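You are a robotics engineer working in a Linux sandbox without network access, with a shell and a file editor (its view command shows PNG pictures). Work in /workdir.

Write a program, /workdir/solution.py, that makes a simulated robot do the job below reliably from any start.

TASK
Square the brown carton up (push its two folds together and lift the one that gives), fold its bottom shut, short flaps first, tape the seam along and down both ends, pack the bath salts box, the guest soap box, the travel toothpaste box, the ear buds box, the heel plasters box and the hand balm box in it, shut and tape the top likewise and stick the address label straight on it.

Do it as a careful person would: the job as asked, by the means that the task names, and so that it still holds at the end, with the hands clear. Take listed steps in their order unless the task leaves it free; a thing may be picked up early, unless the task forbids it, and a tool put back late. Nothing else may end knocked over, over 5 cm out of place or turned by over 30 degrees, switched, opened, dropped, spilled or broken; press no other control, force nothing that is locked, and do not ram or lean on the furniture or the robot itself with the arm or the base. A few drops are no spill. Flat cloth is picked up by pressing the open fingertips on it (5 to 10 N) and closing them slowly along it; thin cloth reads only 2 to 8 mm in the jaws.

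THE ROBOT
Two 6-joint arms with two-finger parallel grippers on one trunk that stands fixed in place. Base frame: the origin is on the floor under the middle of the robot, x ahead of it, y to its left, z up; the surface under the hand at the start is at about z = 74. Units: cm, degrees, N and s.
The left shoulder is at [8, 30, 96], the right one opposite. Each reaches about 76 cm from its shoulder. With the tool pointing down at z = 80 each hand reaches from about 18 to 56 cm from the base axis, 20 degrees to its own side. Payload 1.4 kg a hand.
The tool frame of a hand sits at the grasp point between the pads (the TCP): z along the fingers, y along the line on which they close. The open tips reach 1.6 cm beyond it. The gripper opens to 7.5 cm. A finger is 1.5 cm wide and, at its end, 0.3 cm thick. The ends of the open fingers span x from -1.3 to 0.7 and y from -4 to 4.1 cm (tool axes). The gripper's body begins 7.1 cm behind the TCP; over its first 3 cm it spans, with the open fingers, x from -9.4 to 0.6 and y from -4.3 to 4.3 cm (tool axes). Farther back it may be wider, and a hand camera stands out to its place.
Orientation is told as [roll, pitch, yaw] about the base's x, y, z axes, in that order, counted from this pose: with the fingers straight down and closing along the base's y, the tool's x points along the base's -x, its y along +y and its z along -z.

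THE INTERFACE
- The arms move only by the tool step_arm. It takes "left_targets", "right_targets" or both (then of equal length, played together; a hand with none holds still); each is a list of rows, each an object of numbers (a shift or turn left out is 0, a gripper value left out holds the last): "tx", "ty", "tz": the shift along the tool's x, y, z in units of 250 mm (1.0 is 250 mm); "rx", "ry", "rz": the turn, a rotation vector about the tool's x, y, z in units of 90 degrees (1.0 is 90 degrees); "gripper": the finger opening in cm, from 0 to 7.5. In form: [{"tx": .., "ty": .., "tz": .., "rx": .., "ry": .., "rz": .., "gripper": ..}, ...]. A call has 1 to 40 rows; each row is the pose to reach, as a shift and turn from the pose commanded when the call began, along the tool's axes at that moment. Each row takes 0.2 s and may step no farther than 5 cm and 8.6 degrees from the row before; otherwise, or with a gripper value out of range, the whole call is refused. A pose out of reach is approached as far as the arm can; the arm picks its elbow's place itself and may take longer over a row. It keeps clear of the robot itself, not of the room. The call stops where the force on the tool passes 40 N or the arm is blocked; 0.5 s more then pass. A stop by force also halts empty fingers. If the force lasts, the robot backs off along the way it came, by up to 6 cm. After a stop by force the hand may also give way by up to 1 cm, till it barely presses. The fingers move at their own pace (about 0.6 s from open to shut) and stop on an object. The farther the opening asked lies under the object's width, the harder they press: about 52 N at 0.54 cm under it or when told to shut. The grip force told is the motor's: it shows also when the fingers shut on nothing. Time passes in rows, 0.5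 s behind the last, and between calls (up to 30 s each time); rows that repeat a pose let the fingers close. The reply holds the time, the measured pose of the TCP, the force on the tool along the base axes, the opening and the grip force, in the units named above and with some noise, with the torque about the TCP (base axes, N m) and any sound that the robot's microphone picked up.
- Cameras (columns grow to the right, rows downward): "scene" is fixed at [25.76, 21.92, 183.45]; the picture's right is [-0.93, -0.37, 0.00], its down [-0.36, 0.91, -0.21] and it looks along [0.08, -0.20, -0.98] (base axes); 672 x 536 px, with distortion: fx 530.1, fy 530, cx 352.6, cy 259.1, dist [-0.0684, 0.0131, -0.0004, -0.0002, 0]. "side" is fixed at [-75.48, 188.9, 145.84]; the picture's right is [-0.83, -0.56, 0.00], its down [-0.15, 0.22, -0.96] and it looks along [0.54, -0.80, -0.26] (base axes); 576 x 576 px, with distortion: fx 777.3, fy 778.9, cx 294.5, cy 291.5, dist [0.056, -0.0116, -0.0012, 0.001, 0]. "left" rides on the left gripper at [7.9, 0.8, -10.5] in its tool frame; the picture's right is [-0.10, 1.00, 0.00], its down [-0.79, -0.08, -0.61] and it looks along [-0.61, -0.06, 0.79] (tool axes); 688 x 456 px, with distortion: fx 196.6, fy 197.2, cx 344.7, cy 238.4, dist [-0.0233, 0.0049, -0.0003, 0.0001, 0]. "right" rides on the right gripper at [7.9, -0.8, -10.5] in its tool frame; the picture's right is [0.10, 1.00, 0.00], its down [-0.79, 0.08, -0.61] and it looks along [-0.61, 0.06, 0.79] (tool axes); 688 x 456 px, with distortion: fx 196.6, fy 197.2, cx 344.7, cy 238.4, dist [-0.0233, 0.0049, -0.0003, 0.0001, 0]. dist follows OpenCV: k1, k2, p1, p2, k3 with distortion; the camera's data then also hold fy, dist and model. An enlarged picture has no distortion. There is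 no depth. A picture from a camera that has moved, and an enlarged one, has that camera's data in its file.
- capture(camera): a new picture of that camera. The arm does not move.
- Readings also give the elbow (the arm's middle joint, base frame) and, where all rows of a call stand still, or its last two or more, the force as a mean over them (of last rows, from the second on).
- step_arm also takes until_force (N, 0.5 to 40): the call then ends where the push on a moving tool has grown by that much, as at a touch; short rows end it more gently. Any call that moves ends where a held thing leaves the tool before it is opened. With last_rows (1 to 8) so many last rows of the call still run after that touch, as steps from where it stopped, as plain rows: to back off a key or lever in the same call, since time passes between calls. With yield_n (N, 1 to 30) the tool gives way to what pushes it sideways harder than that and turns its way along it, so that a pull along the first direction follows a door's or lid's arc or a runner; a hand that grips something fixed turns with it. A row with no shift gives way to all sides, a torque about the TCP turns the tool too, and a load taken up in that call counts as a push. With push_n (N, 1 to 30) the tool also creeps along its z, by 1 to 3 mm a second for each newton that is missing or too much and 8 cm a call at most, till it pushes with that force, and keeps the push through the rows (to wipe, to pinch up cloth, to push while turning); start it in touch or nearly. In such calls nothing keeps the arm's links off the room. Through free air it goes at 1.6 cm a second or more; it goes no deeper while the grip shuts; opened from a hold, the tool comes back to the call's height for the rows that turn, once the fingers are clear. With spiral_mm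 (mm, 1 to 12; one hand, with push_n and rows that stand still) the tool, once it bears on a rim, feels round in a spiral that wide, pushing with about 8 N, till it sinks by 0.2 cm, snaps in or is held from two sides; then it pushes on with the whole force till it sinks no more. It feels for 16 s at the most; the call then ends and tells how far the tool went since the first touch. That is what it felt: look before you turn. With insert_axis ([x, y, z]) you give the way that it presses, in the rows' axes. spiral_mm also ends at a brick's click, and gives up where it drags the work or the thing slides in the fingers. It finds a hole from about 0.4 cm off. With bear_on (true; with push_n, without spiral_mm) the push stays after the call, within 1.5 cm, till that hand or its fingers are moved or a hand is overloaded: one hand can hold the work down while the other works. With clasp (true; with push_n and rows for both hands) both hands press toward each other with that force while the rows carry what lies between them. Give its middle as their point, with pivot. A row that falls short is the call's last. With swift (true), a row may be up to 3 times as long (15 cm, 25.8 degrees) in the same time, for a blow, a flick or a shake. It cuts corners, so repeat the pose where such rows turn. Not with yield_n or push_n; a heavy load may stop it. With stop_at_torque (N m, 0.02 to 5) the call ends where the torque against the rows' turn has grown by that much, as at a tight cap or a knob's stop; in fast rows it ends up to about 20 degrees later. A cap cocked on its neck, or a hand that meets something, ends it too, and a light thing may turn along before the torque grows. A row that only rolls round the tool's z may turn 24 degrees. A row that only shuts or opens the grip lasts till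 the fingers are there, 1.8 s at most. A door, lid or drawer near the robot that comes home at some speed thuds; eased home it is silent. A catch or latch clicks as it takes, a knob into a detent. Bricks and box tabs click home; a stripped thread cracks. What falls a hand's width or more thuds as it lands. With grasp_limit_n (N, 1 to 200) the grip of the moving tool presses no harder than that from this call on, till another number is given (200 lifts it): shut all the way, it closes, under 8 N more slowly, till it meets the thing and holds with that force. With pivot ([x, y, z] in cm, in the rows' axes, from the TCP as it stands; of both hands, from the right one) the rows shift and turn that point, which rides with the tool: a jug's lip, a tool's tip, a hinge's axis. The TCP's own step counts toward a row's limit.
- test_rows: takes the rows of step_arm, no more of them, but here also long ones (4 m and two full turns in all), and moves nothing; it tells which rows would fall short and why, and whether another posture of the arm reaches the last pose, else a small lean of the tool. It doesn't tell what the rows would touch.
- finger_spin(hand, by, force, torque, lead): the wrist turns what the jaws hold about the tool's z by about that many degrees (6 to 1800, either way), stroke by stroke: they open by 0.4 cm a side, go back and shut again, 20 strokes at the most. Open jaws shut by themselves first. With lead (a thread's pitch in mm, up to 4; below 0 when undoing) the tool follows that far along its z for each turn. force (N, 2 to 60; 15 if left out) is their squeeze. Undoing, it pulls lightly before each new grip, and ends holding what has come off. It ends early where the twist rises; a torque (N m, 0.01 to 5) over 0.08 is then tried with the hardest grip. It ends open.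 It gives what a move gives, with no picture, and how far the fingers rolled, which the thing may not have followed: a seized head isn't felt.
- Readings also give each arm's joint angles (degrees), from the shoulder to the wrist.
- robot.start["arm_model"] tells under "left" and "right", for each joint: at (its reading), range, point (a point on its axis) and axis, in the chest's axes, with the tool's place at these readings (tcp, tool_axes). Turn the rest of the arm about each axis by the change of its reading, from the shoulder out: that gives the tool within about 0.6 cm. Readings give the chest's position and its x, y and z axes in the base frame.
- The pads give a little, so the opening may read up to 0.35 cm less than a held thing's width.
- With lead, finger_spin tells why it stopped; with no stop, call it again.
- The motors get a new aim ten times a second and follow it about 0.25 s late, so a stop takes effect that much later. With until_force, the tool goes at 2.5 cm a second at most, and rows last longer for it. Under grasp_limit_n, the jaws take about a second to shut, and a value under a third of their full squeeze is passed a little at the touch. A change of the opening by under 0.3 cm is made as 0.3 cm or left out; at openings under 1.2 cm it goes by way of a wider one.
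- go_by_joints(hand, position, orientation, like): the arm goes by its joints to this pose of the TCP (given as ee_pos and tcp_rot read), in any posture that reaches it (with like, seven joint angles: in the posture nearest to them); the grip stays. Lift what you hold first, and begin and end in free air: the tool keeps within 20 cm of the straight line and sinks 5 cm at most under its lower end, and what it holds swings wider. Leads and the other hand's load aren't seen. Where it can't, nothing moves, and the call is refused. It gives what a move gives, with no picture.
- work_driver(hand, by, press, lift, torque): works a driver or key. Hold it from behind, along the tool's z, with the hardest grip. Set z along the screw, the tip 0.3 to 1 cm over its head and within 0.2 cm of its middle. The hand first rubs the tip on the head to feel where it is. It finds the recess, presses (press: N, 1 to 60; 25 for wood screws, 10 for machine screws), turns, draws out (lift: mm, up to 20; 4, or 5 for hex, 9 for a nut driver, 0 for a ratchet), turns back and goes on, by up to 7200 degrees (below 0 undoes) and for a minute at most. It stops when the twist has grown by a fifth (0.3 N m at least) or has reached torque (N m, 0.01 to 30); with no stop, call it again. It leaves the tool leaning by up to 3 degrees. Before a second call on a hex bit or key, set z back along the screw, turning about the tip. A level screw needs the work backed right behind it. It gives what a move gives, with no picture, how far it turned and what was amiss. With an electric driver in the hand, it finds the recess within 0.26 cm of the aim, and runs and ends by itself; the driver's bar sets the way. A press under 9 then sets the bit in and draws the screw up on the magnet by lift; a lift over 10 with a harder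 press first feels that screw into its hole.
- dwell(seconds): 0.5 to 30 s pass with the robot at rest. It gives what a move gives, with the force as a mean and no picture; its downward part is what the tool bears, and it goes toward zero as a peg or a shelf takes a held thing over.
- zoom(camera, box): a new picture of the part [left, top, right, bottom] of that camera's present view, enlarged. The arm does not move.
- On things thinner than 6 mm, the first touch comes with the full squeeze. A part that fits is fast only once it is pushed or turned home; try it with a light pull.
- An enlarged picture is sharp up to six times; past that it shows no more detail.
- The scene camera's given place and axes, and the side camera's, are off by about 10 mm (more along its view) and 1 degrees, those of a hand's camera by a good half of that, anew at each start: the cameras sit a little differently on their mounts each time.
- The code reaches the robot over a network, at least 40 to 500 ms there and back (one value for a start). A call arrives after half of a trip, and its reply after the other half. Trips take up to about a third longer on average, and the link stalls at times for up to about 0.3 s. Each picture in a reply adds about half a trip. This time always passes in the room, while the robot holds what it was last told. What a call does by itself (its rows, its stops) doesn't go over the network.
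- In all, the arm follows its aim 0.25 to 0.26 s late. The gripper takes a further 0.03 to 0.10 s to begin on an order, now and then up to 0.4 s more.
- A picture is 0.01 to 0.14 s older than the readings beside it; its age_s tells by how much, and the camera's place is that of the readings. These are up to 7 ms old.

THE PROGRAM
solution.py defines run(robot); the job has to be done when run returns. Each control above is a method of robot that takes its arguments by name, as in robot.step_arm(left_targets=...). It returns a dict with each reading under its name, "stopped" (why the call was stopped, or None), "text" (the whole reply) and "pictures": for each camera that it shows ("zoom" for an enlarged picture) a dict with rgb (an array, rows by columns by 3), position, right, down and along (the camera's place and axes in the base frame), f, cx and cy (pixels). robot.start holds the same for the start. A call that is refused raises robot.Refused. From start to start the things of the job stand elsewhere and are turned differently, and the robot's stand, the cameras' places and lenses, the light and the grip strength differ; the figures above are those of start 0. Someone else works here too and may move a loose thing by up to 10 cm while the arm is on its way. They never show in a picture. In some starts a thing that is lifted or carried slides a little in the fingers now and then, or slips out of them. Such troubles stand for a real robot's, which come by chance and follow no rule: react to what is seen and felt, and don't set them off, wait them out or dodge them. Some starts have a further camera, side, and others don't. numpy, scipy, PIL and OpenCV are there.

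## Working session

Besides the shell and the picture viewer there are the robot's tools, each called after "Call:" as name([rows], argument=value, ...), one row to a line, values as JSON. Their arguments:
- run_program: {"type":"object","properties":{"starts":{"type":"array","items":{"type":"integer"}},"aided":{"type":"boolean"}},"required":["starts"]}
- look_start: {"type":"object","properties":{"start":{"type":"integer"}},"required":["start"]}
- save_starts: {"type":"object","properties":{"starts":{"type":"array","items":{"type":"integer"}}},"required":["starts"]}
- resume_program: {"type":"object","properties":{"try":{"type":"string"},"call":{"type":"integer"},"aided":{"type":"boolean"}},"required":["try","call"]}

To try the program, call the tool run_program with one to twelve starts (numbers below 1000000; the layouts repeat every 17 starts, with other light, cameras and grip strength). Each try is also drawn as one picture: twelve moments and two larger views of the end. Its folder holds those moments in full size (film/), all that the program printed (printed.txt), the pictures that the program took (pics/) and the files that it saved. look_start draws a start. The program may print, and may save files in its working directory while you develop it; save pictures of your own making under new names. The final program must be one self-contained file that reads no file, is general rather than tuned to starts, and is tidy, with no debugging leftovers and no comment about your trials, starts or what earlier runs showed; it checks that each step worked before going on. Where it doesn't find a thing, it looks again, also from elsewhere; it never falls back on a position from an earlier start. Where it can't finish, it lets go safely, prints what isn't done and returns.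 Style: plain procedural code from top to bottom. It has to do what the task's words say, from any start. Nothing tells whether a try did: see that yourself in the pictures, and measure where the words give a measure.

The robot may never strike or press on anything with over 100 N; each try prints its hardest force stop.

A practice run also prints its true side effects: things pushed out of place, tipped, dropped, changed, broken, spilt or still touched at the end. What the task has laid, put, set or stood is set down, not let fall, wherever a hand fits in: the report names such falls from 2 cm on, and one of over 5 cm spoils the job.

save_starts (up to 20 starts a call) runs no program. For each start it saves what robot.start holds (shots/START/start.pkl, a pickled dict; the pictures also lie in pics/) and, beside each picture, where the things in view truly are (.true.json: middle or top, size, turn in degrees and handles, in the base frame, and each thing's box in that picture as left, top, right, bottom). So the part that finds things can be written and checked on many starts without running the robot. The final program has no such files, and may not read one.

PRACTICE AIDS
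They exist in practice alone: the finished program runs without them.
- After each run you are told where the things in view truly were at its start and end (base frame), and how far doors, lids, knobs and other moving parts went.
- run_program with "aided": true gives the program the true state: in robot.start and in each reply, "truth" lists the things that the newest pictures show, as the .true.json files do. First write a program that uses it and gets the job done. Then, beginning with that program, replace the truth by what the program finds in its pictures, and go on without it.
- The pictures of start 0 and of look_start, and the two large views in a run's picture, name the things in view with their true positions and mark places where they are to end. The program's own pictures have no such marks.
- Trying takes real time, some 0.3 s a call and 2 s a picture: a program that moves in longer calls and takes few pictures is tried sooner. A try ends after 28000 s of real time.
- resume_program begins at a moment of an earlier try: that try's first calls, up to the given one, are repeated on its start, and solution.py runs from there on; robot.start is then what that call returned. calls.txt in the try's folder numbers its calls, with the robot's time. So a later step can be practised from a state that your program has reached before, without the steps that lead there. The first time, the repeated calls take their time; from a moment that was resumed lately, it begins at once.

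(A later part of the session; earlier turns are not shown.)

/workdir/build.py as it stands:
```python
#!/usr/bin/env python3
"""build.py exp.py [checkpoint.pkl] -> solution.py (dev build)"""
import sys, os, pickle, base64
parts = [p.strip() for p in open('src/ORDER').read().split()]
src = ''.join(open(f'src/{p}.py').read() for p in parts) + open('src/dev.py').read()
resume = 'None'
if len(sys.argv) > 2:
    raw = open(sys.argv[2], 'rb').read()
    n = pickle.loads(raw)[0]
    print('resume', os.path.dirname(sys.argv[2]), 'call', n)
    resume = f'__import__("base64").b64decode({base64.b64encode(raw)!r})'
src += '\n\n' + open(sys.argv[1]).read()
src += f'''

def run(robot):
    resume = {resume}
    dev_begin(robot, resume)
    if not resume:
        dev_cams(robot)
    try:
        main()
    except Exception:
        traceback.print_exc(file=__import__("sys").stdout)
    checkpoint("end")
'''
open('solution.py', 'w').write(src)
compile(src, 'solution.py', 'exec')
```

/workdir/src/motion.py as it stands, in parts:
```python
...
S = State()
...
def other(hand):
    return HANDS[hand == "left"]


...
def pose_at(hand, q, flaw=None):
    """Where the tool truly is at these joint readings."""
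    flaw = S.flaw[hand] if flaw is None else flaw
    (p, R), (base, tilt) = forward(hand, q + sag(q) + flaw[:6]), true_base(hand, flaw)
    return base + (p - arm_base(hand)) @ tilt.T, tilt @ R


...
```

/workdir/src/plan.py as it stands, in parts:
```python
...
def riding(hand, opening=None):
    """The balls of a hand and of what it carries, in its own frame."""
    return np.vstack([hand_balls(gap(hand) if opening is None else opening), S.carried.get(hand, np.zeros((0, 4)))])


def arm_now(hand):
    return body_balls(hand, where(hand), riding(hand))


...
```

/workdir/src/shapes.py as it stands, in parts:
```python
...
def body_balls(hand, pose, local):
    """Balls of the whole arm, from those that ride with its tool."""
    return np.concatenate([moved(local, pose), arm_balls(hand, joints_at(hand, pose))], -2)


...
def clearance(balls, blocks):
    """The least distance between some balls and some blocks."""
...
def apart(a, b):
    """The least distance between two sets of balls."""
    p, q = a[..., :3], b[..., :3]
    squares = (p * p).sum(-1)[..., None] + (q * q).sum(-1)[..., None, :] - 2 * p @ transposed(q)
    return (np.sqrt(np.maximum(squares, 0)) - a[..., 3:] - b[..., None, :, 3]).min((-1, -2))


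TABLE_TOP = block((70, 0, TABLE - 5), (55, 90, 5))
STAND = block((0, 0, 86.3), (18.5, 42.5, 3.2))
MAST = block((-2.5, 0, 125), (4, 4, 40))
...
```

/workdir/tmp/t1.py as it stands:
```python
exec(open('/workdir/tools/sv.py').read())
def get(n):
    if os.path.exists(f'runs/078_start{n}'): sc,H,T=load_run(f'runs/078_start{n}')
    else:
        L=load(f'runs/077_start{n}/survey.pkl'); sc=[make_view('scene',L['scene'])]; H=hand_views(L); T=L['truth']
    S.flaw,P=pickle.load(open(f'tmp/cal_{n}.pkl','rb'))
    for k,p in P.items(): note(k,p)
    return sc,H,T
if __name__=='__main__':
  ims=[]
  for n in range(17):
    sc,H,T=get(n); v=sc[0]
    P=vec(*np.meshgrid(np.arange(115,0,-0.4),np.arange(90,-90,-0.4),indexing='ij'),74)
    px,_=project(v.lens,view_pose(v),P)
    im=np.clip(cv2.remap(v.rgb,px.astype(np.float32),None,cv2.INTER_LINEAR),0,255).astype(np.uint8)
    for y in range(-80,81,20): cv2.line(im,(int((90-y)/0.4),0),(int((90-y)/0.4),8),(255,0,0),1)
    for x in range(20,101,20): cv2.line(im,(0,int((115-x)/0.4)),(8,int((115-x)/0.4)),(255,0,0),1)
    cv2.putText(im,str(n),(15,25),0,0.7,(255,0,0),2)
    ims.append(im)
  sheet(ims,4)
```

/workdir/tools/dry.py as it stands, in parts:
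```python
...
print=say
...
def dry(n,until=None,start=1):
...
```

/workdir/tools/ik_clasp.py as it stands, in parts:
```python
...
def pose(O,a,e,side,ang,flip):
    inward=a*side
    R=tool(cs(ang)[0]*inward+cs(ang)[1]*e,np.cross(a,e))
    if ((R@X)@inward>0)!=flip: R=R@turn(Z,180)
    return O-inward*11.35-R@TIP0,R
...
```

```bash
cd /workdir && cat src/motion.py src/square.py src/turn.py
```

```text
# ---------------------------------------------------------------- moving the arms

class State:
    """What the program knows: the robot, its last readings and what has been measured."""


S = State()


class Trouble(Exception):
    """A step did not work."""


def require(condition, complaint):
    if not condition:
        raise Trouble(complaint)


def begin(robot):
    S.robot = robot
    S.now = robot.start
    S.flaw = {hand: np.zeros(18) for hand in HANDS}
    S.sent = {hand: read_pose(hand) for hand in HANDS}
    S.lead = {hand: np.zeros(6) for hand in HANDS}
    S.unsure, S.packed = set(), set()
    S.goal, S.load, S.held, S.grip, S.carried, S.pose, S.blocks, S.flaps = ({} for _ in range(8))
    S.shear = 2.0


def other(hand):
    return HANDS[hand == "left"]


def read_pose(hand):
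    return np.array(S.now[hand + "_ee_pos"], float), rpy(*S.now[hand + "_tcp_rot"])


def sag(q):
    """How far the arm's weight bends the joints beyond their readings."""
    upper, fore, last = np.radians(np.moveaxis(np.cumsum(q[..., 1:4], -1), -1, 0))
    swing = np.radians(q[..., 4])
    return vec(0, 0.49 * np.sin(upper) + 0.37 * np.sin(fore - 0.24), 0, 0.64 * np.sin(last), 0.47 * np.cos(last) * np.sin(swing), 0)


def true_base(hand, flaw):
    """A flaw holds six joint offsets, the camera mount's shift and turn, and the arm base's; the base's told place
    makes up for most of what the offsets would shift a hand that points down."""
    return arm_base(hand) + flaw[12:15] + 0.43 * (flaw[2] + flaw[3]) * X, from_rotvec(np.radians(flaw[15:18] - 0.9 * Y))


def pose_at(hand, q, flaw=None):
    """Where the tool truly is at these joint readings."""
    flaw = S.flaw[hand] if flaw is None else flaw
    (p, R), (base, tilt) = forward(hand, q + sag(q) + flaw[:6]), true_base(hand, flaw)
    return base + (p - arm_base(hand)) @ tilt.T, tilt @ R


def joints_at(hand, pose):
    """The joint readings that put the tool truly at this pose."""
    base, tilt = true_base(hand, S.flaw[hand])
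    q = inverse(hand, arm_base(hand) + (pose[0] - base) @ tilt, tilt.T @ pose[1]) - S.flaw[hand][:6]
    return q - sag(q)


def wrench(push, lever):
    return np.r_[push, np.cross(lever, push) / 100]


def placed(point, R, offset, push=np.zeros(3)):
    """The pose that puts a point riding with the tool at a place, where it exerts a force."""
    return point - R @ offset, R, wrench(push, R @ offset)


def joints_to_send(hand, pose):
    """The joint angles to ask for a true pose; its third part, if any, is a force and torque to exert there."""
    q = joints_at(hand, pose)
    effort = pose[2] if len(pose) > 2 else np.zeros(6)
    if hand in S.load:
        weight, centre = S.load[hand]
        effort = effort + wrench(weight * Z, pose[1] @ centre)
    return q + np.degrees(jacobian(hand, q) @ effort / JOINT_STIFFNESS)


def joint_slack(q):
    """Degrees left before the nearest joint's end; below zero where a pose is out of reach."""
    return np.minimum(q - JOINT_LOW, JOINT_HIGH - q).min(-1)


def slack(hand, pose):
    return joint_slack(joints_at(hand, pose))


def where(hand):
    return pose_at(hand, inverse(hand, *read_pose(hand)))


def aimed(hand):
    return S.goal.get(hand) or pose_at(hand, inverse(hand, *S.sent[hand]))


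def gap(hand):
    return S.now[hand + "_finger_gap"]


def between(a, b, t):
    """The pose a fraction t of the way from pose a to pose b."""
    push = sum(share * pose[2] for share, pose in ((1 - t, a), (t, b)) if len(pose) > 2)
    return a[0] + t * (b[0] - a[0]), a[1] @ from_rotvec(t * rotvec(a[1].T @ b[1])), push + np.zeros(6)


def rows_between(pairs, step, swing):
    """How many rows it takes to get from the first to the second pose of all these pairs."""
    count = max(max(norm(b[0] - a[0]) / step, angle_between(a[1], b[1]) / swing) for a, b in pairs)
    return max(1, math.ceil(count - 1e-6))


def as_row(origin, pose):
    shift = origin[1].T @ (pose[0] - origin[0]) / 25.0
    spin = rotvec(origin[1].T @ pose[1]) / (math.pi / 2)
    return dict(zip(("tx", "ty", "tz", "rx", "ry", "rz"), map(float, (*shift, *spin))))


def move(left=None, right=None, step=2.0, swing=6.0, grip=None, hold=0, **options):
    """Lead the hands through lists of true poses.

    Each joint's aim runs ahead by what its friction would hold it back."""
    paths = {hand: path for hand, path in (("left", left), ("right", right)) if path}
    require(paths and all(slack(hand, pose) > -4 for hand, path in paths.items() for pose in path), "a place is out of reach")
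    last = {hand: aimed(hand) for hand in paths}
    joints = {hand: joints_to_send(hand, last[hand]) for hand in paths}
    rows = []
    for k in range(max(len(path) for path in paths.values())):
        goal = {hand: path[min(k, len(path) - 1)] for hand, path in paths.items()}
        count = rows_between([(forward(h, joints[h]), forward(h, joints_to_send(h, goal[h]))) for h in paths], step, swing)
        for i in range(count):
            rows.append({})
            for hand in paths:
                q = joints_to_send(hand, between(last[hand], goal[hand], (i + 1) / count))
                S.lead[hand] = np.clip(S.lead[hand] + 2 * (q - joints[hand]), -JOINT_LAG, JOINT_LAG)
                joints[hand], rows[-1][hand] = q, forward(hand, q + S.lead[hand])
        last = goal
    S.goal.update(last)
    play(rows + rows[-1:] * hold, grip, **options)


def play(rows, grip=None, **options):
    """Send rows of poses, as the motors read them, in as few calls as they allow."""
    hands, queue = list(rows[0]), []
    for before, row in zip([S.sent] + rows, rows):
        count = rows_between([(before[hand], row[hand]) for hand in hands], 4.8, 8.3)
        queue += [{hand: between(before[hand], row[hand], (i + 1) / count)[:2] for hand in hands} for i in range(count)]
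    while queue:
        part = list(itertools.takewhile(lambda row: all(angle_between(S.sent[h][1], row[h][1]) < 150 for h in hands), queue[:40]))
        queue = queue[len(part):]
        call = {hand + "_targets": [as_row(S.sent[hand], row[hand]) for row in part] for hand in hands}
        for hand, opening in (grip or {}).items():
            call[hand + "_targets"][0]["gripper"] = float(opening)
        S.now = S.robot.step_arm(**call, **options)
        misses = [float(cm) + float(degrees) / 4 for cm, degrees in re.findall(r"short by ([\d.]+) cm and ([\d.]+) deg", S.now["text"])]
        if misses:
            S.unsure.update(hands)
        if S.now["stopped"] or max(misses, default=0) > 2.5:
            for hand in hands:
                way = [S.sent[hand]] + [row[hand] for row in part]
                S.sent[hand] = read_pose(hand) if "the measured one" in S.now["text"] else nearest_on(way, read_pose(hand))
                S.goal.pop(hand, None)
                S.unsure.add(hand)
            raise Trouble("a move was stopped")
        S.sent.update(part[-1])


def reset_aim(hand):
    """After a stop it is not known just where the motors aim; in free air, tell them anew."""
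    p, R = S.sent[hand]
    angles = Rotation.from_matrix(R @ TOOL_DOWN).as_euler("xyz", degrees=True)
    try:
        S.now = S.robot.go_by_joints(hand=hand, position=list(map(float, p)), orientation=list(map(float, angles)))
        S.unsure.discard(hand)
    except S.robot.Refused:
        pass


def nearest_on(path, pose):
    """The pose on a path that lies nearest to the given one."""
    options = [between(a, b, t)[:2] for a, b in zip(path, path[1:]) for t in np.linspace(0, 1, 11)]
    return min(options, key=lambda o: norm(o[0] - pose[0]) + 0.1 * angle_between(o[1], pose[1]))


def fingers(rows=4, **openings):
    options = {key: openings.pop(key) for key in list(openings) if key not in HANDS}
    play([{hand: S.sent[hand] for hand in openings}] * rows, openings, **options)


def rest(seconds=0.5):
    S.now = S.robot.dwell(seconds=seconds)


def settle(tolerance=0.15, **goals):
    """Make up for what the soft joints fall short of these poses, in free air."""
    for _ in range(3):
        paths = {}
        for hand, goal in goals.items():
            p, R = where(hand)
            if norm(goal[0] - p) > tolerance or angle_between(goal[1], R) > 6 * tolerance:
                sent = aimed(hand)
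                paths[hand] = [(sent[0] + 0.7 * (goal[0] - p), from_rotvec(0.7 * rotvec(goal[1] @ R.T)) @ sent[1])]
        if not paths:
            return
        move(**paths)


# ---------------------------------------------------------------- squaring the carton up

# For each angle between the walls: the push along the diagonal, the pushes down on the left and the right fold, the
# right fingers' tilt toward the carton, the height of the left fingertips, and how far the carton has slid along.
SQUARING = np.array([(9, 18, 6, 0, 15, 0.2, 0), (15, 20, 6, 0, 15, 0.2, 0), (21, 20, 6, 0, 15, 0.2, 0), (30, 18, 6, 0, 14, 0.2, 0),
                     (50, 11, 4, 0, 10, 0.2, 0), (70, 7, 2, 0, 4, 0.4, 0), (88, 5, 0, 0, 0, 0.9, 1), (105, 4, 0, 2, -5, 0.6, 1),
                     (120, 3, 0, 6, -8, 0.6, 1)])
SPRING_BACK = ((130, 7), (138, 6), (125, 4), (110, 2), (95, 1), (85, 0))
PRYING = ((9, 13), (9, 16), (9, 19), (12, 23), (20, 24), (28, 21), (36, 18), (40, 16))
FINGER_BACK, FINGER_SLOPE = vec(-1.3, 0, 1.6), vec(-0.7, 0, -1)


def flat_place(pose):
    """Where the lying carton's lower wall has its middle, and its heading."""
    return point_of(pose, wall_frame("front", S.shear)[0]) * (1, 1, 0) + TABLE * Z, heading_of(pose[1][:, 0])


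def note_flat(place, heading, shear):
    R = flat_axes(heading)
    note_carton((place + WALL / 2 * Z - R @ wall_frame("front", shear)[0], R), shear)


def squaring_place():
    return vec(47.5, np.clip(flat_place(S.pose["carton"])[0][1], -3, 3), TABLE), -90.0


def at_folds(place, heading, angle, push, left_down=5.0, down=0.0, tilt=15.0, height=0.2, leans=(8.0, 10.0), out=0.0, roll=None):
    """The hands' poses at the two folds. The right fold lies under the sloping back of the fingers and rises with them.

    With a roll, the left hand is open and the edge of its outer pad bears on the lower layer of the card alone."""
    along, frame, (c, s) = toward(heading), turn(Z, heading + 90), cos_sin(angle)
    left = place - (11 + out + 0.35 * s) * along + height * Z
    right = place + (11 + out + 15 * c + 0.35 * s) * along + (15 * s + (0.4 if roll else 0.7)) * Z
    way, up_the_slope = unit(left - right), 0.6 + angle / 40 if roll else 1.4
    left_axes = frame @ (rpy(-roll, 8 - leans[0], 0) if roll else rpy(-30 - max(angle - 60, 0) / 3, -leans[0], 0))
    right_axes = frame @ turn(X, tilt) @ turn(Y, -leans[1] - 0.3 * min(angle, 70)) @ TOOL_DOWN @ turn(Z, -90)
    return {"left": placed(left, left_axes, TIP + 3.75 * bool(roll) * Y, -push * way * (1, 1, 0) - left_down * Z),
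            "right": placed(right, right_axes, FINGER_BACK + up_the_slope * FINGER_SLOPE, push * way - down * Z)}


def reach_for_folds(**style):
    """The hands' leans that suit the carton's place best, and their poses just outside the folds."""
    options = np.arange(-22.0, 45, 6)
    leans, outside = [], {}
    for hand in HANDS:
        poses = [at_folds(*flat_place(S.pose["carton"]), S.shear, 0, 4, leans=(lean, lean), out=1.6, **style)[hand] for lean in options]
        margins = [min(margin(hand, pose[:2], riding(hand), room(*CARTON_PARTS)[1:]), slack(hand, shifted(pose, 4 * Z)) / 6, 2.5) for pose in poses]
        k = np.argmax(margins - abs(options - 8) / 30)
        dbg('folds', hand, options[k], margins[k])
        leans.append(options[k])
        outside[hand] = poses[k]
    return np.array(leans), outside


def move_both(rows, **options):
    move(**{hand: [row[hand] for row in rows] for hand in HANDS}, **options)


def raised(row, by):
    return {hand: shifted(pose[:2], by * Z) for hand, pose in row.items()}


def take_by_folds(**style):
    """Take the lying carton between the fingertips and slide it to where it is squared; gives that place and heading."""
    fingers(left=7.5 * ("roll" in style), right=0)
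    for hand, pose in raised(reach_for_folds(**style)[1], 4).items():
        go(hand, pose)
    stayed("carton")
    (place, heading), target = flat_place(S.pose["carton"]), squaring_place()
    leans, outside = reach_for_folds(**style)
    move_both([raised(outside, 3), outside], step=0.8, hold=1)
    move_both([at_folds(place + t * (target[0] - place), heading + t * wrap(target[1] - heading), S.shear, push * (1 - S.shear / 100),
                        leans=leans + t * ((8, 10) - leans), **style)
               for t, push in ((0, 0), (0, 6), (0, 11), (0.25, 11), (0.5, 11), (0.75, 11), (1, 11))], step=0.9, swing=3.0)
    note_flat(*target, S.shear)
    dbg(fl('slid'))
    return target


def pry_open(roll, tilt, strength):
    """Push the folds of the flat carton together and lift the right one till the carton gapes."""
    place, heading = take_by_folds(roll=roll, tilt=tilt)

    def at(angle, push, down, out=0.0):
        return at_folds(place, heading, angle, push, down, tilt=tilt, out=out, roll=roll)

    for angle, push in PRYING:
        move_both([at(max(angle, S.shear), strength * push, 6)], step=1.0, hold=1)
        dbg(fl(angle))
    rest(3.0)
    move_both([at(28, 6, 3), at(20, 0, 1), at(18, 0, 0, 2.0), raised(at(18, 0, 0, 3.0), 5)], step=1.0)
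    note_flat(place, heading, 12.0)


def push_folds_together():
    """Push the folds together, lift the right one and lead it on well past square, since the creases spring back."""
    place, heading = take_by_folds()
    slide = max(place[1] + 3, 0) * toward(heading)
    rows = [at_folds(place + slid * slide, heading, *stage) for *stage, slid in SQUARING[SQUARING[:, 0] >= S.shear - 3]]
    move_both([row for row in rows for _ in range(2)], step=1.0)
    dbg(fl('pushed'))
    move([shifted(rows[-1]["left"][:2], 14 * unit(Z - toward(heading)))])
    rows = [at_folds(place + slide, heading, angle, 0, 0, down, -8)["right"] for angle, down in SPRING_BACK]
    move(right=[row for row in rows for _ in range(2)] + [shifted(rows[-1][:2], 5 * toward(heading) + 3 * Z)], step=1.0)
    note_flat(place + slide, heading, 88.0)


def square_up():
    track()
    for style in ((38, 12, 1.0), (43, 18, 1.1), (34, 6, 1.2)):
        if S.shear < 14:
            pry_open(*style)
            stand_by(*HANDS)
            track()
        if 5.5 < S.shear < 55:
            push_folds_together()
            stand_by(*HANDS)
            track()
        if S.shear >= 55:
            return
        clear_table()
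    raise Trouble("the carton stays flat")


# ---------------------------------------------------------------- moving and turning the carton

def carton_blocks(*without):
    return [one for name, blocks in carton_parts(S.flaps, S.shear).items() if name not in without for one in blocks]


def carton_margin(poses):
    """How far the carton keeps from all else at these poses."""
    points = point_of(invert(S.pose["carton"]), edge_points("carton")[::3])
    balls = np.c_[points, np.zeros(len(points))]
    return min(clearance(moved(balls, pose), room(*CARTON_PARTS)[1:]) for pose in poses)


def tumble(start, angle, place, heading):
    """The carton's poses as it is turned about its long axis, just over the table, while it goes to a place and heading."""
    spin = wrap(heading - heading_of(start[1][:, 0]), 180)
    return [shifted(on_table((start[0] + t * (place - start[0]), turn(Z, t * spin) @ start[1] @ turn(X, t * angle)), carton_blocks()),
                    0.2 * (0 < t < 1) * Z) for t in np.linspace(0, 1, 7)]


def flap_grips(face, end, alongs=(-4, 0, 4)):
    return compose(flap_frame(face, end, S.flaps.get((face, end), 0.0), S.shear), pinches(1.5, alongs))


def best_grip(hand, face, end, poses):
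    """The margin and the pose, in the carton's frame, of the pinch of a flap that leaves most room through all these poses."""
    grips = flap_grips(face, end)
    margins = [margin(hand, compose(pose, grips), hand_balls(4.0), room(*CARTON_PARTS)) for pose in poses]
    margins.append(2 * clearance(moved(hand_balls(4.0, -0.5), compose(poses[0], grips)), blocks_at(S.pose["carton"], carton_blocks((face, end)))))
    margins += [slack(hand, backed_off(compose(pose, grips))) / 6 for pose in (poses[0], poses[-1])]
    least = np.minimum.reduce(margins)
    k = np.argmax(np.minimum(least, 2.5) + 0.05 * np.mean(margins, 0))
    return least[k], pick(grips, k)


def reach_in(hand, pose, opening, back=4.5):
    """Bring the open fingers round a flap, after a last look at the carton."""
    fingers(**{hand: opening})
    go(hand, backed_off(pose, back))
    pose = compose(stayed("carton"), pose)
    move(**{hand: [pose]}, step=1.0)
    return pose


def pinched(*hands):
    require(all(0.1 < gap(hand) < 0.6 for hand in hands), "the fingers missed the flap")


def carry(hand, grip, poses):
    """Lead the pinched carton through its poses."""
    pinched(hand)
    move(**{hand: [compose(pose, grip) for pose in poses]}, step=1.2, swing=4.0, hold=2)
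    dbg(fl('carried'))
    note_carton(poses[-1])


def leave_flap(hand):
    fingers(**{hand: 3.0})
    move(**{hand: [backed_off(aimed(hand))]}, step=1.5)


def plan_raise(end, place, heading):
    """The margin, the grip and the poses with which the left hand stands the lying carton up with this end on top.

    Where the hand cannot lie level it meets the upper flap askew, which bends a little."""
    start, face = S.pose["carton"], max(LONG_FACES, key=lambda face: outward(face)[2])
    way = np.sign((start[1] @ turn(X, 90.0))[2, 2]) * ENDS[end]
    poses, plans = tumble(start, 90 * way, place, heading), []
    line = point_of(compose(start, flap_frame(face, end, 0, S.shear)), (FLAP - 1.5) * Y)
    for tilt in (0, 20):
        askew = turn(start[1][:, 0], way * tilt)
        path = [(line + askew @ (start[0] - line), askew @ start[1])] + poses[1 + tilt // 15:]
        least, grip = best_grip("left", face, end, path)
        plans.append((min(least, carton_margin(poses), 2.0) - tilt / 40, grip, path))
    return max(plans, key=lambda plan: plan[0])


def raise_carton(end, spots):
    spot = first_good(spots, lambda spot: plan_raise(end, *spot)[0], 1.3)
    least, grip, poses = plan_raise(end, *spot)
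    dbg('raise', spot, least, desc('left', compose(poses[0], grip)), desc('left', compose(poses[-1], grip)))
    pinch = reach_in("left", compose(poses[0], grip), 4.0)
    move([shifted(pinch, angle_between(poses[0][1], S.pose["carton"][1]) / 14 * Z)], grip={"left": 0}, step=0.5, hold=4)
    carry("left", grip, poses[1:])
    leave_flap("left")


def plan_laying(place, heading):
    """The margin, the grip, the poses and the hand's way off with which the right hand lays the carton on its near
    wall: it pinches the far top flap by its end, past the short flap."""
    start, far = S.pose["carton"], faces_for_hands(LONG_FACES)["left"]
    poses = tumble(start, 90 if far == "back" else -90, place, heading)
    inward = -seam_direction()
    pinch = point_of(compose(start, flap_frame(far, "top", 0, S.shear)), 3.2 * Y) - 10.3 * inward, aim(heading_of(inward), 50, 180)
    grip = compose(invert(start), pinch)
    hands = [compose(pose, grip) for pose in poses]
    leaving = [shifted(hands[-1], up * Z - 6.5 * toward(heading)) for up in (0.6, 7)]
    least = min(margin("right", pose, hand_balls(3.0), room(*CARTON_PARTS)[k == 0:]) for k, pose in enumerate(hands + leaving))
    return min(least, carton_margin(poses)), grip, poses, leaving


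def press_down(spots, beside, force):
    """Hold the carton down with the left fingertips, clear of the right hand at some poses, and of where the motors aim."""
    rival = np.vstack([body_balls("right", shifted(pose, by), hand_balls(3.0)) + (0, 0, 0, 1) for pose in beside for by in (0 * Z, force / 3.5 * Z)])
    press, least = first_good([best_touch("left", spot, Z, rival) for spot in spots], lambda plan: plan[1])
    dbg('press', least, desc('left', press))
    fingers(left=0)
    go("left", shifted(press, 3 * Z))
    move([press, with_tip(press, -force * Z)], step=0.8)
    return press


def ease_off(press):
    move([press, shifted(press, 4 * Z)], step=1.0)
    stand_by("left")


def lay_on_side(spots):
    def judge(spot):
        least, _, poses, _ = plan_laying(*spot)
        return min(least, supposing(poses[-1], lambda: max(plan_raise("top", *spot)[0] for spot in UPRIGHT_SPOTS[::3]))) if least > 0 else least

    spot = first_good(spots, judge, 1.3)
    least, grip, poses, leaving = plan_laying(*spot)
    pinch, inward = compose(poses[0], grip), -seam_direction()
    far = outward(faces_for_hands(LONG_FACES)["left"])
    dbg('lay', spot, least)
    fingers(right=3.0)
    go("right", shifted(pinch, -4.5 * inward + Z))
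    press = press_down([roller_spot(-1, ROLLER_RADIUS - 0.5) + 5 * far], [shifted(pinch, by * inward) for by in (-4, 3)], 22)
    move(right=[shifted(pinch, -2.5 * inward), with_tip(pinch, 6 * inward)], step=0.6, hold=2)
    fingers(5, right=0)
    move(right=[pinch], step=0.8)
    ease_off(press)
    carry("right", grip, poses[1:])
    # The short flap's edge holds the inner finger like a barb.
    press = press_down([poses[-1][0] + (WIDE + 0.5) * Z + along * toward(spot[1]) for along in (0, 3, 6)], [aimed("right"), leaving[0]], 16)
    move(right=[shifted(aimed("right"), 0.6 * Z)], grip={"right": 1.6}, hold=3)
    move(right=leaving[:1], step=0.7, hold=2)
    dbg(fl('out'))
    ease_off(press)
    move(right=leaving[1:])


def slide_carton(end, target):
    """Pinch a long flap and slide the standing carton to a pose."""
    for _ in range(3):
        if norm(target[0] - S.pose["carton"][0]) < 1.5 and angle_between(target[1], S.pose["carton"][1]) < 3.5:
            return
        poses = [between(S.pose["carton"], target, t)[:2] for t in np.linspace(0, 1, 5)]
        least, grip, hand = max([(*best_grip(hand, face, end, poses), hand) for hand in HANDS for face in LONG_FACES], key=lambda plan: plan[0])
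        dbg('slide', hand, least, desc(hand, compose(poses[0], grip)), desc(hand, compose(poses[-1], grip)))
        reach_in(hand, compose(poses[0], grip), 4.0)
        fingers(5, **{hand: 0})
        carry(hand, grip, poses[1:] + [target])
        leave_flap(hand)
        stand_by(hand)
        track()


def spot_pose(spot, end):
    """The standing carton's pose at a place and heading, turned whichever way round is nearer."""
    heading = heading_of(S.pose["carton"][1][:, 0])
    return standing(*spot[0][:2], heading + wrap(spot[1] - heading, 180), end)


def spots(*ranges):
    return [(vec(x, y, TABLE), heading) for x, y, heading in itertools.product(*ranges)]


UPSIDE_DOWN_SPOTS = spots((44,), (-5,), (-65, -55))
LYING_SPOTS = spots((50,), (-7, -11), (-44, -54)) + spots((47, 45), (-15, -19), (-54, -64))
UPRIGHT_SPOTS = spots((47,), (-7,), (-24, -44)) + spots((45,), (-15,), (-24, -44))
PACKING_SPOT = vec(43, -15, TABLE), -65
SEAM_SPOTS = spots((50, 48, 46), (-7, -10, -13), (-26, -30, -35))
```

```bash
cd /workdir && grep -E "FAIL|===|Error|SLACK" tmp/r1a.txt tmp/r1b.txt; grep -c DONE tmp/r1a.txt tmp/r1b.txt; grep route tmp/r1a.txt tmp/r1b.txt | awk '{if ($9>2) print}' ; tail -2 tmp/r1a.txt tmp/r1b.txt; python3 build.py exp/all.py; cat exp/all.py
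```

```text
tmp/r1a.txt:=== layout 10
tmp/r1a.txt:=== layout 5
tmp/r1b.txt:=== layout 16
tmp/r1b.txt:FAILED turn the carton over Trouble('the arm finds no free way')
tmp/r1b.txt:=== layout 0
tmp/r1a.txt:40
tmp/r1b.txt:28
def main():
    run_steps()tail: option used in invalid context -- 2
```

```bash
cd /workdir && grep -B14 -A8 FAILED tmp/r1b.txt; cat src/find.py
```

```text
   route 2 len 235 direct 235 t 0.2 stand_by
   route 2 len 152 direct 152 t 0.1 end_is_taped
   route 2 len 152 direct 152 t 0.1 stand_by
DONE tape the bottom cpu 2 sim 182
218 first_good 8 1.5
218 lay (array([ 47., -19.,  74.]), -64) 1.5
   route 2 len 304 direct 255 t 0.5 lay_on_side
222 first_good 1 1.6
222 press 1.6 (hd -97 lean 60 q [41. 56. 60.])
233 first_good 3 -0.5
233 press -0.5 (hd -63 lean 48 q [ 26.  16. -64.])
   route 2 len 291 direct 291 t 0.3 stand_by
243 first_good 4 1.7
243 raise (array([ 45., -15.,  74.]), -44) 1.7 (hd -94 lean 90 q [-36.  72. -89.]) (hd -44 lean 60 q [-11. -13.  -8.])
FAILED turn the carton over Trouble('the arm finds no free way')
turn_over: 
raise_carton: 
reach_in: 
go: 
route: t=time.process_time(); r=_route(a,b,clear); t=time.process_time()-t
=== layout 0
0 first_good 1 3.6
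0 gun to [ 43.  -55.   76.9] 35.0


# ---------------------------------------------------------------- finding things and calibrating

def thing(colours, parts, height, width=5.0, round=(), solid=None, anchor=np.zeros(3)):
    """Its colours and parts, the height of its frame, the width and middle of its patch of colour, and the blocks to keep clear of."""
    return SimpleNamespace(colours=colours, parts=parts, height=height, width=width, round=round, solid=solid or parts, anchor=anchor)


BOX_SIZES = {"heel plasters box": (7.5, 5.0, 2.4), "travel toothpaste box": (11.5, 3.4, 2.8), "guest soap box": (8.2, 5.2, 3.0),
             "bath salts box": (8.8, 5.2, 4.0), "hand balm box": (5.6, 4.8, 4.0), "ear buds box": (7.8, 4.8, 3.8)}
BOX_COLOURS = ("red pink", "white green", "purple", "white pink", "yellow", "blue pink")
LABEL = block((0, 0, 0), (3.8, 5.7, 0.02))
THINGS = {
    "carton": thing("brown tape", carton_shape(90.0, (0.0,) * 8), TABLE + 0.62, 25),
    "leaflet": thing("white brown tape", [block((0, -2.95, 0), (21, 0.2, 14.85), turn(X, -26.8))], 87.3),
    "gun": thing("red tape", [block((-9, -1.7, -0.4), (6.35, 1.1, 2.1)), block((3.6, 0.9, 0.1), (5.3, 5.3, 2.4)),
                              block((3.6, 0.9, 2.55), (3.65, 3.65, 0.05)), block((14.17, -5.05, 0.1), (1.2, 1.2, 2.6))], 76.9, 10,
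                 round=(1, 2, 3), anchor=vec(3.6, 0.9, 0)),
    "label": thing("white", [LABEL], 81.5, 8, solid=[LABEL, block((0, 2.6, -3.8), (6, 5.9, 3.7))]),
    **{name: thing(colours, [block((0, 0, 0), np.array(size) / 2)], TABLE + size[2] / 2)
       for (name, size), colours in zip(BOX_SIZES.items(), BOX_COLOURS)}}
ON_TABLE = np.array([1.0, 1, 0, 0, 0, 4])
FLAW_SPREAD = {"scene": np.array([0.7, 0.7, 2.0, 0.8, 0.8, 0.8]),
               **{hand: np.array([0.4, 0.4, 0.5, 2.2, 1.5, 3.5, 0.4, 0.4, 1.1, 0.4, 0.4, 0.4, 0.2, 0.25, 0.3, 0.2, 0.4, 0]) for hand in HANDS}}
UNKNOWN = [block((70, 0, 78), (52, 80, 4.5)), block((75, 0, 90), (15, 60, 14))]
# Postures of the left arm from which its camera sees the table; the right arm takes their mirror images.
SURVEY = np.array([(35, 6, 152, -50, 70, 86), (8, 28, 120, 75, 65, -99), (25, 30, 102, 76, 56, 54), (-45, 44, 74, 77, -19, 73),
                   (-44, 57, 47, 69, -23, 108), (-51, 54, 37, 75, -34, -91), (-64, 14, 158, -75, -27, -99), (-66, -1, 158, -40, -76, 47)], float)


def note(name, pose):
    if name == "carton":
        note_carton(pose)
    else:
        S.pose[name], S.blocks[name] = pose[:2], blocks_at(pose, THINGS[name].solid)


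def forget(name):
    if name in S.pose:
        S.former[name] = S.pose.pop(name)
    for key in CARTON_PARTS if name == "carton" else [name]:
        S.blocks.pop(key, None)


def surroundings(name, by=3.0):
    """Points round a thing, that far out."""
    return (corners_of(name)[:, None] + by * vec(*grid((-1, 1), (-1, 1), (-0.3, 0.3)))).reshape(-1, 3)


def without_others(view, name):
    """A view with all known things but one left out."""
    taken = sum((silhouette(view, known, corners_of(known))[0] for known in THINGS if known in S.pose and known != name), np.uint8(~view.free))
    return SimpleNamespace(**{**vars(view), "free": view.free & (cv2.dilate(taken, np.ones((2, 2))) == 0)})


def colour_votes(views, places, colours):
    """For each place of a grid, in how many views it has one of these colours and in how many it is in sight."""
    votes = 0
    for view in views:
        pixels, depth = project(view.coarse, view_pose(view), places)
        layers = np.dstack([share_of(view, colours) * view.free, view.free])
        votes = votes + cv2.remap(layers, pixels.astype(np.float32), None, cv2.INTER_LINEAR) * (depth > 5)[..., None]
    return votes


def patches(views, name):
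    """Places where the views have a patch of a thing's colours."""
    places = vec(*np.meshgrid(np.arange(10, 92), np.arange(-72, 72)), THINGS[name].height)
    votes = colour_votes(views, places, THINGS[name].colours)
    near, wide = (cv2.GaussianBlur(votes[..., 0] / (votes[..., 1] + 0.2), (0, 0), k * THINGS[name].width) for k in (0.35, 1.0))
    peaks = (near - wide == cv2.dilate(near - wide, np.ones((5, 5)))) & (near - wide > 0.04)
    return places[peaks][np.argsort((wide - near)[peaks])[:6]]


def quality_of(views, name):
    quality, in_sight = likeness(views, name)
    return quality @ in_sight / (in_sight.sum() + 0.05)


def find(name, views, axes=turn(Z, np.arange(0, 180, 30.0)), places=None):
    """Search views for a thing that is turned about one of these ways; gives how well it fits, or 0."""
    whole, views, tries, results = views, [without_others(view, name) for view in views], [], [(0, None)]
    for place, R in itertools.product(patches(views, name) if places is None else places, axes):
        S.pose[name] = place - R @ THINGS[name].anchor, R
        tries.append((outline_score(views, [name]), S.pose[name]))
    starts = []
    for _, S.pose[name] in sorted(tries, key=lambda one: -one[0])[:4]:
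        climb(lambda changes: outline_score(views, [name], changes), name, 2 * ON_TABLE)
        starts.append(S.pose[name])
    if name in S.former:
        starts += [(S.former[name][0], turn(Z, by) @ S.former[name][1]) for by in ((0, 90) if name in BOX_SIZES else (0,))]
    for S.pose[name] in starts:
        if quality_of(views, name) > 0.2:
            edges = snap_to_edges(whole, [name], {name: 3 * ON_TABLE}, (1.5, 1.2, 0.8, 0.5, 0.35, 0.35))[name]
            fit = quality_of(views, name) + 2 * edges
            results.append((fit * (fit > 1.3), S.pose[name]))
    fit, pose = max(results, key=lambda one: one[0])
    S.pose.pop(name, None)
    if fit:
        note(name, pose)
    else:
        forget(name)
    return fit


def flat_axes(heading):
    """The carton's axes when it lies on its front wall with its bottom to the robot."""
    along = toward(heading)
    return axes_of(along, -Z, np.cross(along, -Z))


HINTS = {"carton": [flat_axes(np.arange(-135, -44, 15.0))], "label": [turn(Z, np.arange(-150, -29, 30.0))],
         "leaflet": [turn(Z, vec(-90)), vec(*grid(np.arange(66, 100, 6), np.arange(-30, 31, 10), 87.3))],
         "gun": [turn(Z, np.arange(0, 360, 20.0))]}


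RESTING = np.concatenate([turn(Z, np.arange(0, 360, 30.0)) @ R for R in (np.eye(3), turn(X, 180), turn(X, -90), turn(Y, 90))])


def find_all(views):
    """Search views for all things that are not known yet; of the two white boxes, the one that fits better comes first."""
    white = {name: 0 for name in BOX_SIZES if "white" in THINGS[name].colours and name not in S.pose}
    for name in THINGS:
        if name not in S.pose and name not in white:
            find(name, views, *HINTS.get(name, ()))
    for name in white:
        white[name] = find(name, views)
        forget(name)
    for name in sorted(white, key=white.get, reverse=True):
        find(name, views)


def found():
    return [name for name in THINGS if name in S.pose]


def calibrate(scene_views, hand_views):
    """Fit the flaws of arms and cameras and the places of all things to the views; gives the things that fit badly or are missing."""
    def fit_all(*reaches):
        return snap_to_edges(views, found(), {**FLAW_SPREAD, **{name: 3 * ON_TABLE for name in found()}}, reaches)

    views = scene_views + hand_views
    find_all(scene_views)
    if len(found()) < 3:
        return list(THINGS)
    for hand in HANDS:
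        own = [view for view in hand_views if view.camera == hand]
        climb(lambda changes: outline_score(own, found(), changes), hand, np.r_[2, 2, 2, 3, 3, 3, np.zeros(12)], 2)
    shares = fit_all(2.0, 1.6, 1.2, 0.8, 0.5)
    doubtful = ["hand balm box"] + [name for name in THINGS if shares.get(name, 0) < 0.7]
    for _ in range(3):
        for name in doubtful:
            forget(name)
        find_all(views)
        shares = fit_all(1.2, 1.0, 0.8, 0.6, 0.5, 0.35, 0.35)
        doubtful = [name for name in THINGS if shares.get(name, 0) < 0.55]
        if not doubtful:
            break
    dbg(' '.join(f'{k[:2]}{x*100:.0f}' for k, x in shares.items()))
    return doubtful


def survey_poses(hand):
    return [posture(hand, q) for q in SURVEY]


def survey():
    """Look at the table from above and from both hands, to find the things and the flaws of arms and cameras."""
    for name in THINGS:
        forget(name)
    S.blocks["unknown"] = UNKNOWN
    fingers(left=0, right=0)
    park(*sorted(HANDS, key=lambda hand: -abs(where(hand)[0][1])))
    scene_views, hand_views = shoot("scene"), []
    for hand in HANDS:
        for pose in survey_poses(hand):
            go(hand, pose)
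            rest()
            hand_views += shoot(hand)
        park(hand)
    del S.blocks["unknown"]
    missing = [name for name in calibrate(scene_views, hand_views) if name not in S.pose]
    require(not missing, "found no " + ", ".join(missing))
    S.near_edge, S.home = min(corners_of(name)[:, 0].min() for name in THINGS), S.pose["gun"]
    S.seen = carton_state()


def views_of(name):
    """Enlarged views of a thing from all the cameras that face it."""
    return [view for camera in S.wide for view in shoot(camera, surroundings(name))]


def viewpoint(hand, points, normal):
    """A pose from which a hand's camera sees points of a surface as squarely as it can, past its own fingers."""
    rng, mount, middle = np.random.default_rng(0), true_mount(hand), points.mean(0)
    eyes = middle + rng.uniform(14, 30, (6000, 1)) * unit(normal + 0.5 * Z + rng.normal(0, 0.5, (6000, 3)))
    R = ORIENTATIONS[rng.integers(len(ORIENTATIONS), size=6000)]
    poses = eyes - R @ mount[0], R
    sight = unit(((points[:, None] - eyes)[..., None, :] @ R @ mount[1])[..., 0, :])
    past = (sight[..., 2] > 0.7) & ((sight[..., 1] < -0.15) | (abs(sight[..., 0]) > 0.4))
    poses, facing = pick(poses, past.all(0)), unit(eyes - middle)[past.all(0)] @ normal
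    margins = margin(hand, poses, riding(hand), room(), arm_now(other(hand)))
    return pick(poses, np.argmax(np.minimum(margins, 3) + facing))


def search(name):
    """Find a thing that is not where it was: from here, with the arms out of the way, and then from elsewhere."""
    forget(name)
    views = [view for camera in S.wide for view in shoot(camera)]
    for hand, pose in [(hand, PARK[hand]) for hand in HANDS] + [pair for poses in zip(*map(survey_poses, HANDS)) for pair in zip(HANDS, poses)]:
        if find(name, views, *HINTS.get(name, ())):
            return
        if margin(hand, pose, riding(hand), room(), arm_now(other(hand))) > 1:
            go(hand, pose)
            views += shoot(hand) + (shoot("scene") if pose is PARK[hand] else [])
    raise Trouble(f"the {name} is nowhere to be seen")


def relocate(name):
    """Look anew at a thing that lies on the table; gives the shift and turn by which it was found off."""
    before = S.pose.get(name) or S.former[name]
    if name == "carton":
        track()
    elif name not in S.pose or snap_to_edges(views_of(name), [name], {name: ON_TABLE})[name] < 0.55:
        search(name)
    return compose(S.pose[name], invert(before))


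def stayed(name):
    """Look at a thing that a hand has come near to; gives the small move of it that was seen."""
    before, hands = S.pose[name], dict(S.sent)
    moved_by = relocate(name)
    same = all(S.sent[hand] is hands[hand] for hand in HANDS)
    require(same and norm(S.pose[name][0] - before[0]) < 1.2 and angle_between(S.pose[name][1], before[1]) < 8, f"the {name} has moved")
    return moved_by


def seen_from(hand, name):
    """The move that takes a thing to where the hand over it sees it, which also makes up for that arm's errors."""
    before, spread = S.pose[name], np.array([1.0, 1.0, 0.4, 0, 0, 4])
    views = shoot(hand, surroundings(name))
    if views:
        climb(lambda changes: outline_score(views, [name], changes), name, spread)
        fit, seen = snap_to_edges(views, [name], {name: spread})[name], S.pose[name]
        note(name, before)
        dbg('seen from', hand, fit * 100, seen[0] - before[0], angle_between(seen[1], before[1]))
        if fit > 0.6 and norm(seen[0] - before[0]) < 2.4 and angle_between(seen[1], before[1]) < 8:
            return compose(seen, invert(before))
    return stayed(name)


def swing_flap(views, flap):
    """Set a flap to the angle at which the views show its edges best."""
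    others, now = others_than("carton"), S.flaps.get(flap, 0.0)
    own = wireframe("carton")[1][0] == 3 + CARTON_PARTS.index(flap)

    def support(angle):
        change = np.r_[np.zeros(7), [(angle - now) * (one == flap) for one in FLAPS]]
        profiles = [edge_profiles(view, "carton", {"carton": change}, 0.4, others) for view in views]
        contrast = np.concatenate([contrast[own[k], 4:-4].max(1) for k, _, contrast, _, _ in profiles])
        return (contrast / (contrast + 0.08) - 0.45).sum() - abs(angle - now) / 25

    S.flaps[flap] = max(np.r_[now, np.arange(-10.0, 101, 4)], key=support)


def fit_carton(flaps):
    """How well the carton fits new views of it, and its state."""
    views = views_of("carton")
    climb(lambda changes: outline_score(views, ["carton"], changes), "carton", np.r_[1.5 * ON_TABLE, 6.0])
    snap_to_edges(views, ["carton"], {"carton": np.r_[2 * ON_TABLE, 8.0, np.zeros(8)]}, (1.2, 0.8, 0.5))
    for flap in flaps:
        swing_flap(views, flap)
    spread = np.r_[2 * ON_TABLE, 8.0, [5.0 * (flap in flaps) for flap in FLAPS]]
    return snap_to_edges(views, ["carton"], {"carton": spread}, (0.5, 0.35, 0.35))["carton"], carton_state()


def track(*flaps):
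    """Look anew at the carton: its place, its shear and the angles of these flaps.

    If it is not as expected, search for it on any side: from here, and then with the arms out of the way."""
    expected = carton_state()
    fits = [fit_carton(flaps)]
    for hands in ((), HANDS):
        if max(fit for fit, _ in fits) < 0.6:
            suppose(expected)
            park(*hands)
            views = [view for camera in S.wide for view in shoot(camera)]
            for state in (expected, S.seen):
                suppose(state)
                if find("carton", views, RESTING if S.shear > 55 else flat_axes(np.arange(-180, 0, 15.0))):
                    fits.append(fit_carton(flaps))
    fit, state = max(fits, key=lambda one: one[0])
    suppose(state if fit > 0.45 else expected)
    require(fit > 0.45, "the carton is not to be made out")
    S.seen = state
    return fit


def take_up(hand, name, grip, balls):
    forget(name)
    S.held[hand], S.grip[hand], S.carried[hand] = name, grip, moved(balls, invert(grip))


def empty_hand(hand):
    for table in (S.grip, S.carried, S.load):
        table.pop(hand, None)
    return S.held.pop(hand)


def let_go(hand, pose, opening):
    """Open the fingers from the thing that they have set down at this pose."""
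    note(empty_hand(hand), pose)
    fingers(**{hand: opening}, grasp_limit_n=200)


def look_in_hand(hand):
    """Measure how a thing sits in the hand that holds it."""
    name, before = S.held[hand], S.grip[hand]
    require(gap(hand) > 1.2, f"the {name} has slipped out")
    S.pose[name] = compose(where(hand), invert(before))
    views, spread = views_of(name), np.array([0.6, 0.6, 0.6, 4, 4, 4])
    fit = snap_to_edges(views, [name], {name: spread})[name]
    if fit < 0.6:
        climb(lambda changes: outline_score(views, [name], changes), name, 2 * spread)
        fit = snap_to_edges(views, [name], {name: spread})[name]
    dbg('in hand fit', 100 * fit)
    if fit > 0.5:
        S.grip[hand] = compose(invert(S.pose[name]), where(hand))
        S.carried[hand] = moved(moved(S.carried[hand], before), invert(S.grip[hand]))
    del S.pose[name]
    S.blocks.pop(name, None)
```

```bash
cd /workdir && export OMP_NUM_THREADS=1 OPENBLAS_NUM_THREADS=1 && cat > tmp/r2.py <<'EOF'
exec(open('/workdir/tools/dry.py').read().rsplit("if __name__",1)[0])
_route=route
def route(a,b,clear):
    try: return _route(a,b,clear)
    except Trouble:
        hand=sys._getframe(1).f_locals['hand']; dist=sys._getframe(1).f_locals['distance']
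        print('a',a,'b',b,dist(np.array([a,b])))
        P=pose_at(hand,b); balls=body_balls(hand,P,riding(hand))
        for n,bl in dict(S.blocks,table=[TABLE_TOP],stand=[STAND],mast=[MAST]).items(): print(n,round(float(clearance(balls,bl)),1),end='; ')
        print('other',apart(balls,arm_now(other(hand))), P[0], S.pose['carton'][0], S.pose['leaflet'][0])
        line=np.linspace(b,a,40); print(dist(line).round(1))
        raise
dry(16,10,9)
EOF
python3 tmp/r2.py 2>&1 | tail -20; cat src/kin.py | sed -n 95,173p
```

```text
0 first_good 8 1.5
0 lay (array([ 47., -19.,  74.]), -64) 1.5
4 first_good 1 1.6
4 press 1.6 (hd -97 lean 60 q [41. 56. 60.])
15 first_good 3 -0.5
15 press -0.5 (hd -63 lean 48 q [ 26.  16. -64.])
25 first_good 4 1.7
25 raise (array([ 45., -15.,  74.]), -44) 1.7 (hd -94 lean 90 q [-36.  72. -89.]) (hd -44 lean 60 q [-11. -13.  -8.])
a [ 40.94   9.76 111.33  70.76  47.78 -85.09] b [-19.21  79.64  50.35 -41.8   75.91 -89.21] [10.59  1.67]
walls 7.4; ('left', 'top') 1.9; ('left', 'bottom') 16.7; ('right', 'top') 99.0; ('right', 'bottom') 99.0; ('back', 'top') 1.7; ('back', 'bottom') 17.1; ('front', 'top') 99.0; ('front', 'bottom') 18.0; leaflet 1.8; label 99.0; heel plasters box 99.0; guest soap box 16.9; travel toothpaste box 99.0; bath salts box 99.0; hand balm box 99.0; ear buds box 99.0; gun 99.0; table 99.0; stand 3.9; mast 99.0; other 33.00913397276923 [55.53 -6.05 89.52] [ 47.   -19.    81.85] [71.66  2.73 87.3 ]
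[ 1.7  1.3  0.9  0.6  0.3  0.2  0.1  0.2  0.3  0.5  0.8  1.1  1.3  1.6  2.1  3.3  4.9  6.1  7.   7.8  8.6  9.4  9.3  9.2  9.3  9.5  9.8 10.1 10.4 10.8 11.1 11.5 11.8 11.9 12.  12.1 12.2 12.3 11.5
 10.6]
FAILED turn the carton over Trouble('the arm finds no free way')
turn_over: 
raise_carton: 
reach_in: 
go: 
route: try: return _route(a,b,clear)

def point_of(pose, point):
    return pose[0] + apply(pose[1], point)


def shifted(pose, by):
    return (pose[0] + by, *pose[1:])


def grid(*ranges):
    """One array for each range, which together hold all their combinations."""
    return [part.ravel().astype(float) for part in np.meshgrid(*ranges)]


def pick(pose, k):
    return tuple(part[k] for part in pose)


def rpy(roll, pitch, yaw):
    return turn(Z, yaw) @ turn(Y, pitch) @ turn(X, roll) @ TOOL_DOWN


def tool(along, closing):
    """Tool axes with the fingers along one direction and closing along the other."""
    z = unit(along)
    y = unit(closing - z * (z * closing).sum(-1, keepdims=True))
    return axes_of(np.cross(y, z), y, z)


def aim(heading, lean, roll=0.0):
    """Tool axes leaning from straight down toward a heading, rolled about the fingers."""
    return turn(Z, heading) @ turn(Y, -lean) @ TOOL_DOWN @ turn(Z, roll)


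def arm_base(hand):
    return np.array([6.0, 30.0 * SIDE[hand], 96.0])


def arm_chain(hand, q):
    """Places of shoulder, elbow, bend of the forearm, wrist, wrist centre and TCP, and the tool's axes."""
    q = np.moveaxis(q, -1, 0)
    A = turn(Z, q[0])
    fore, last = A @ turn(Y, q[1] + q[2] - 90), A @ turn(Y, q[1] + q[2] + q[3] - 180)
    shoulder = arm_base(hand) + A @ (2.0 * X)
    elbow = shoulder + A @ turn(Y, q[1]) @ (26.4 * Z)
    wrist = elbow + fore @ (24.5 * X + 6.0 * Z)
    centre = wrist - last @ (7.4 * Z)
    R = last @ turn(X, -q[4]) @ turn(Z, -q[5]) @ TOOL_DOWN
    return [shoulder, elbow, elbow + fore @ (6.0 * X + 6.0 * Z), wrist, centre, centre + R @ WRIST_TO_TCP], R


def forward(hand, q):
    points, R = arm_chain(hand, q)
    return points[-1], R


def inverse(hand, p, R):
    """Joint angles for a pose of the TCP; the stretched arm's where it is too far."""
    c = p - R @ WRIST_TO_TCP - arm_base(hand)
    heading = heading_of(c)
    M = turn(Z, -heading) @ R @ TOOL_DOWN
    pitch = np.arctan2(M[..., 0, 2], M[..., 2, 2])
    swing = np.arcsin(np.clip(M[..., 1, 2], -1, 1))
    roll = np.arctan2(-M[..., 1, 0], M[..., 1, 1])
    r = norm(c[..., :2]) - 2.0 + 7.4 * np.sin(pitch)
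    h = c[..., 2] + 7.4 * np.cos(pitch)
    upper, fore = 26.4, math.hypot(24.5, 6.0)
    bend = np.arccos(np.clip((r * r + h * h - upper ** 2 - fore ** 2) / (2 * upper * fore), -1, 1))
    lift = np.arctan2(r, h) - np.arctan2(fore * np.sin(bend), upper + fore * np.cos(bend))
    elbow = bend + math.atan2(6.0, 24.5)
    return np.degrees(vec(np.radians(heading), lift, elbow, pitch + math.pi - lift - elbow, swing, roll))


def jacobian(hand, q):
    """Rows for the six joints: the TCP's way (m) and turn for a radian of each."""
    (shoulder, elbow, _, wrist, centre, p), R = arm_chain(hand, q)
    A = turn(Z, q[0])
    axes = np.array([Z, A @ Y, A @ Y, A @ Y, -A @ turn(Y, q[1] + q[2] + q[3] - 180) @ X, R @ Z])
    return np.hstack([np.cross(axes, p - np.array([arm_base(hand), shoulder, elbow, wrist, centre, centre])) / 100, axes])
```

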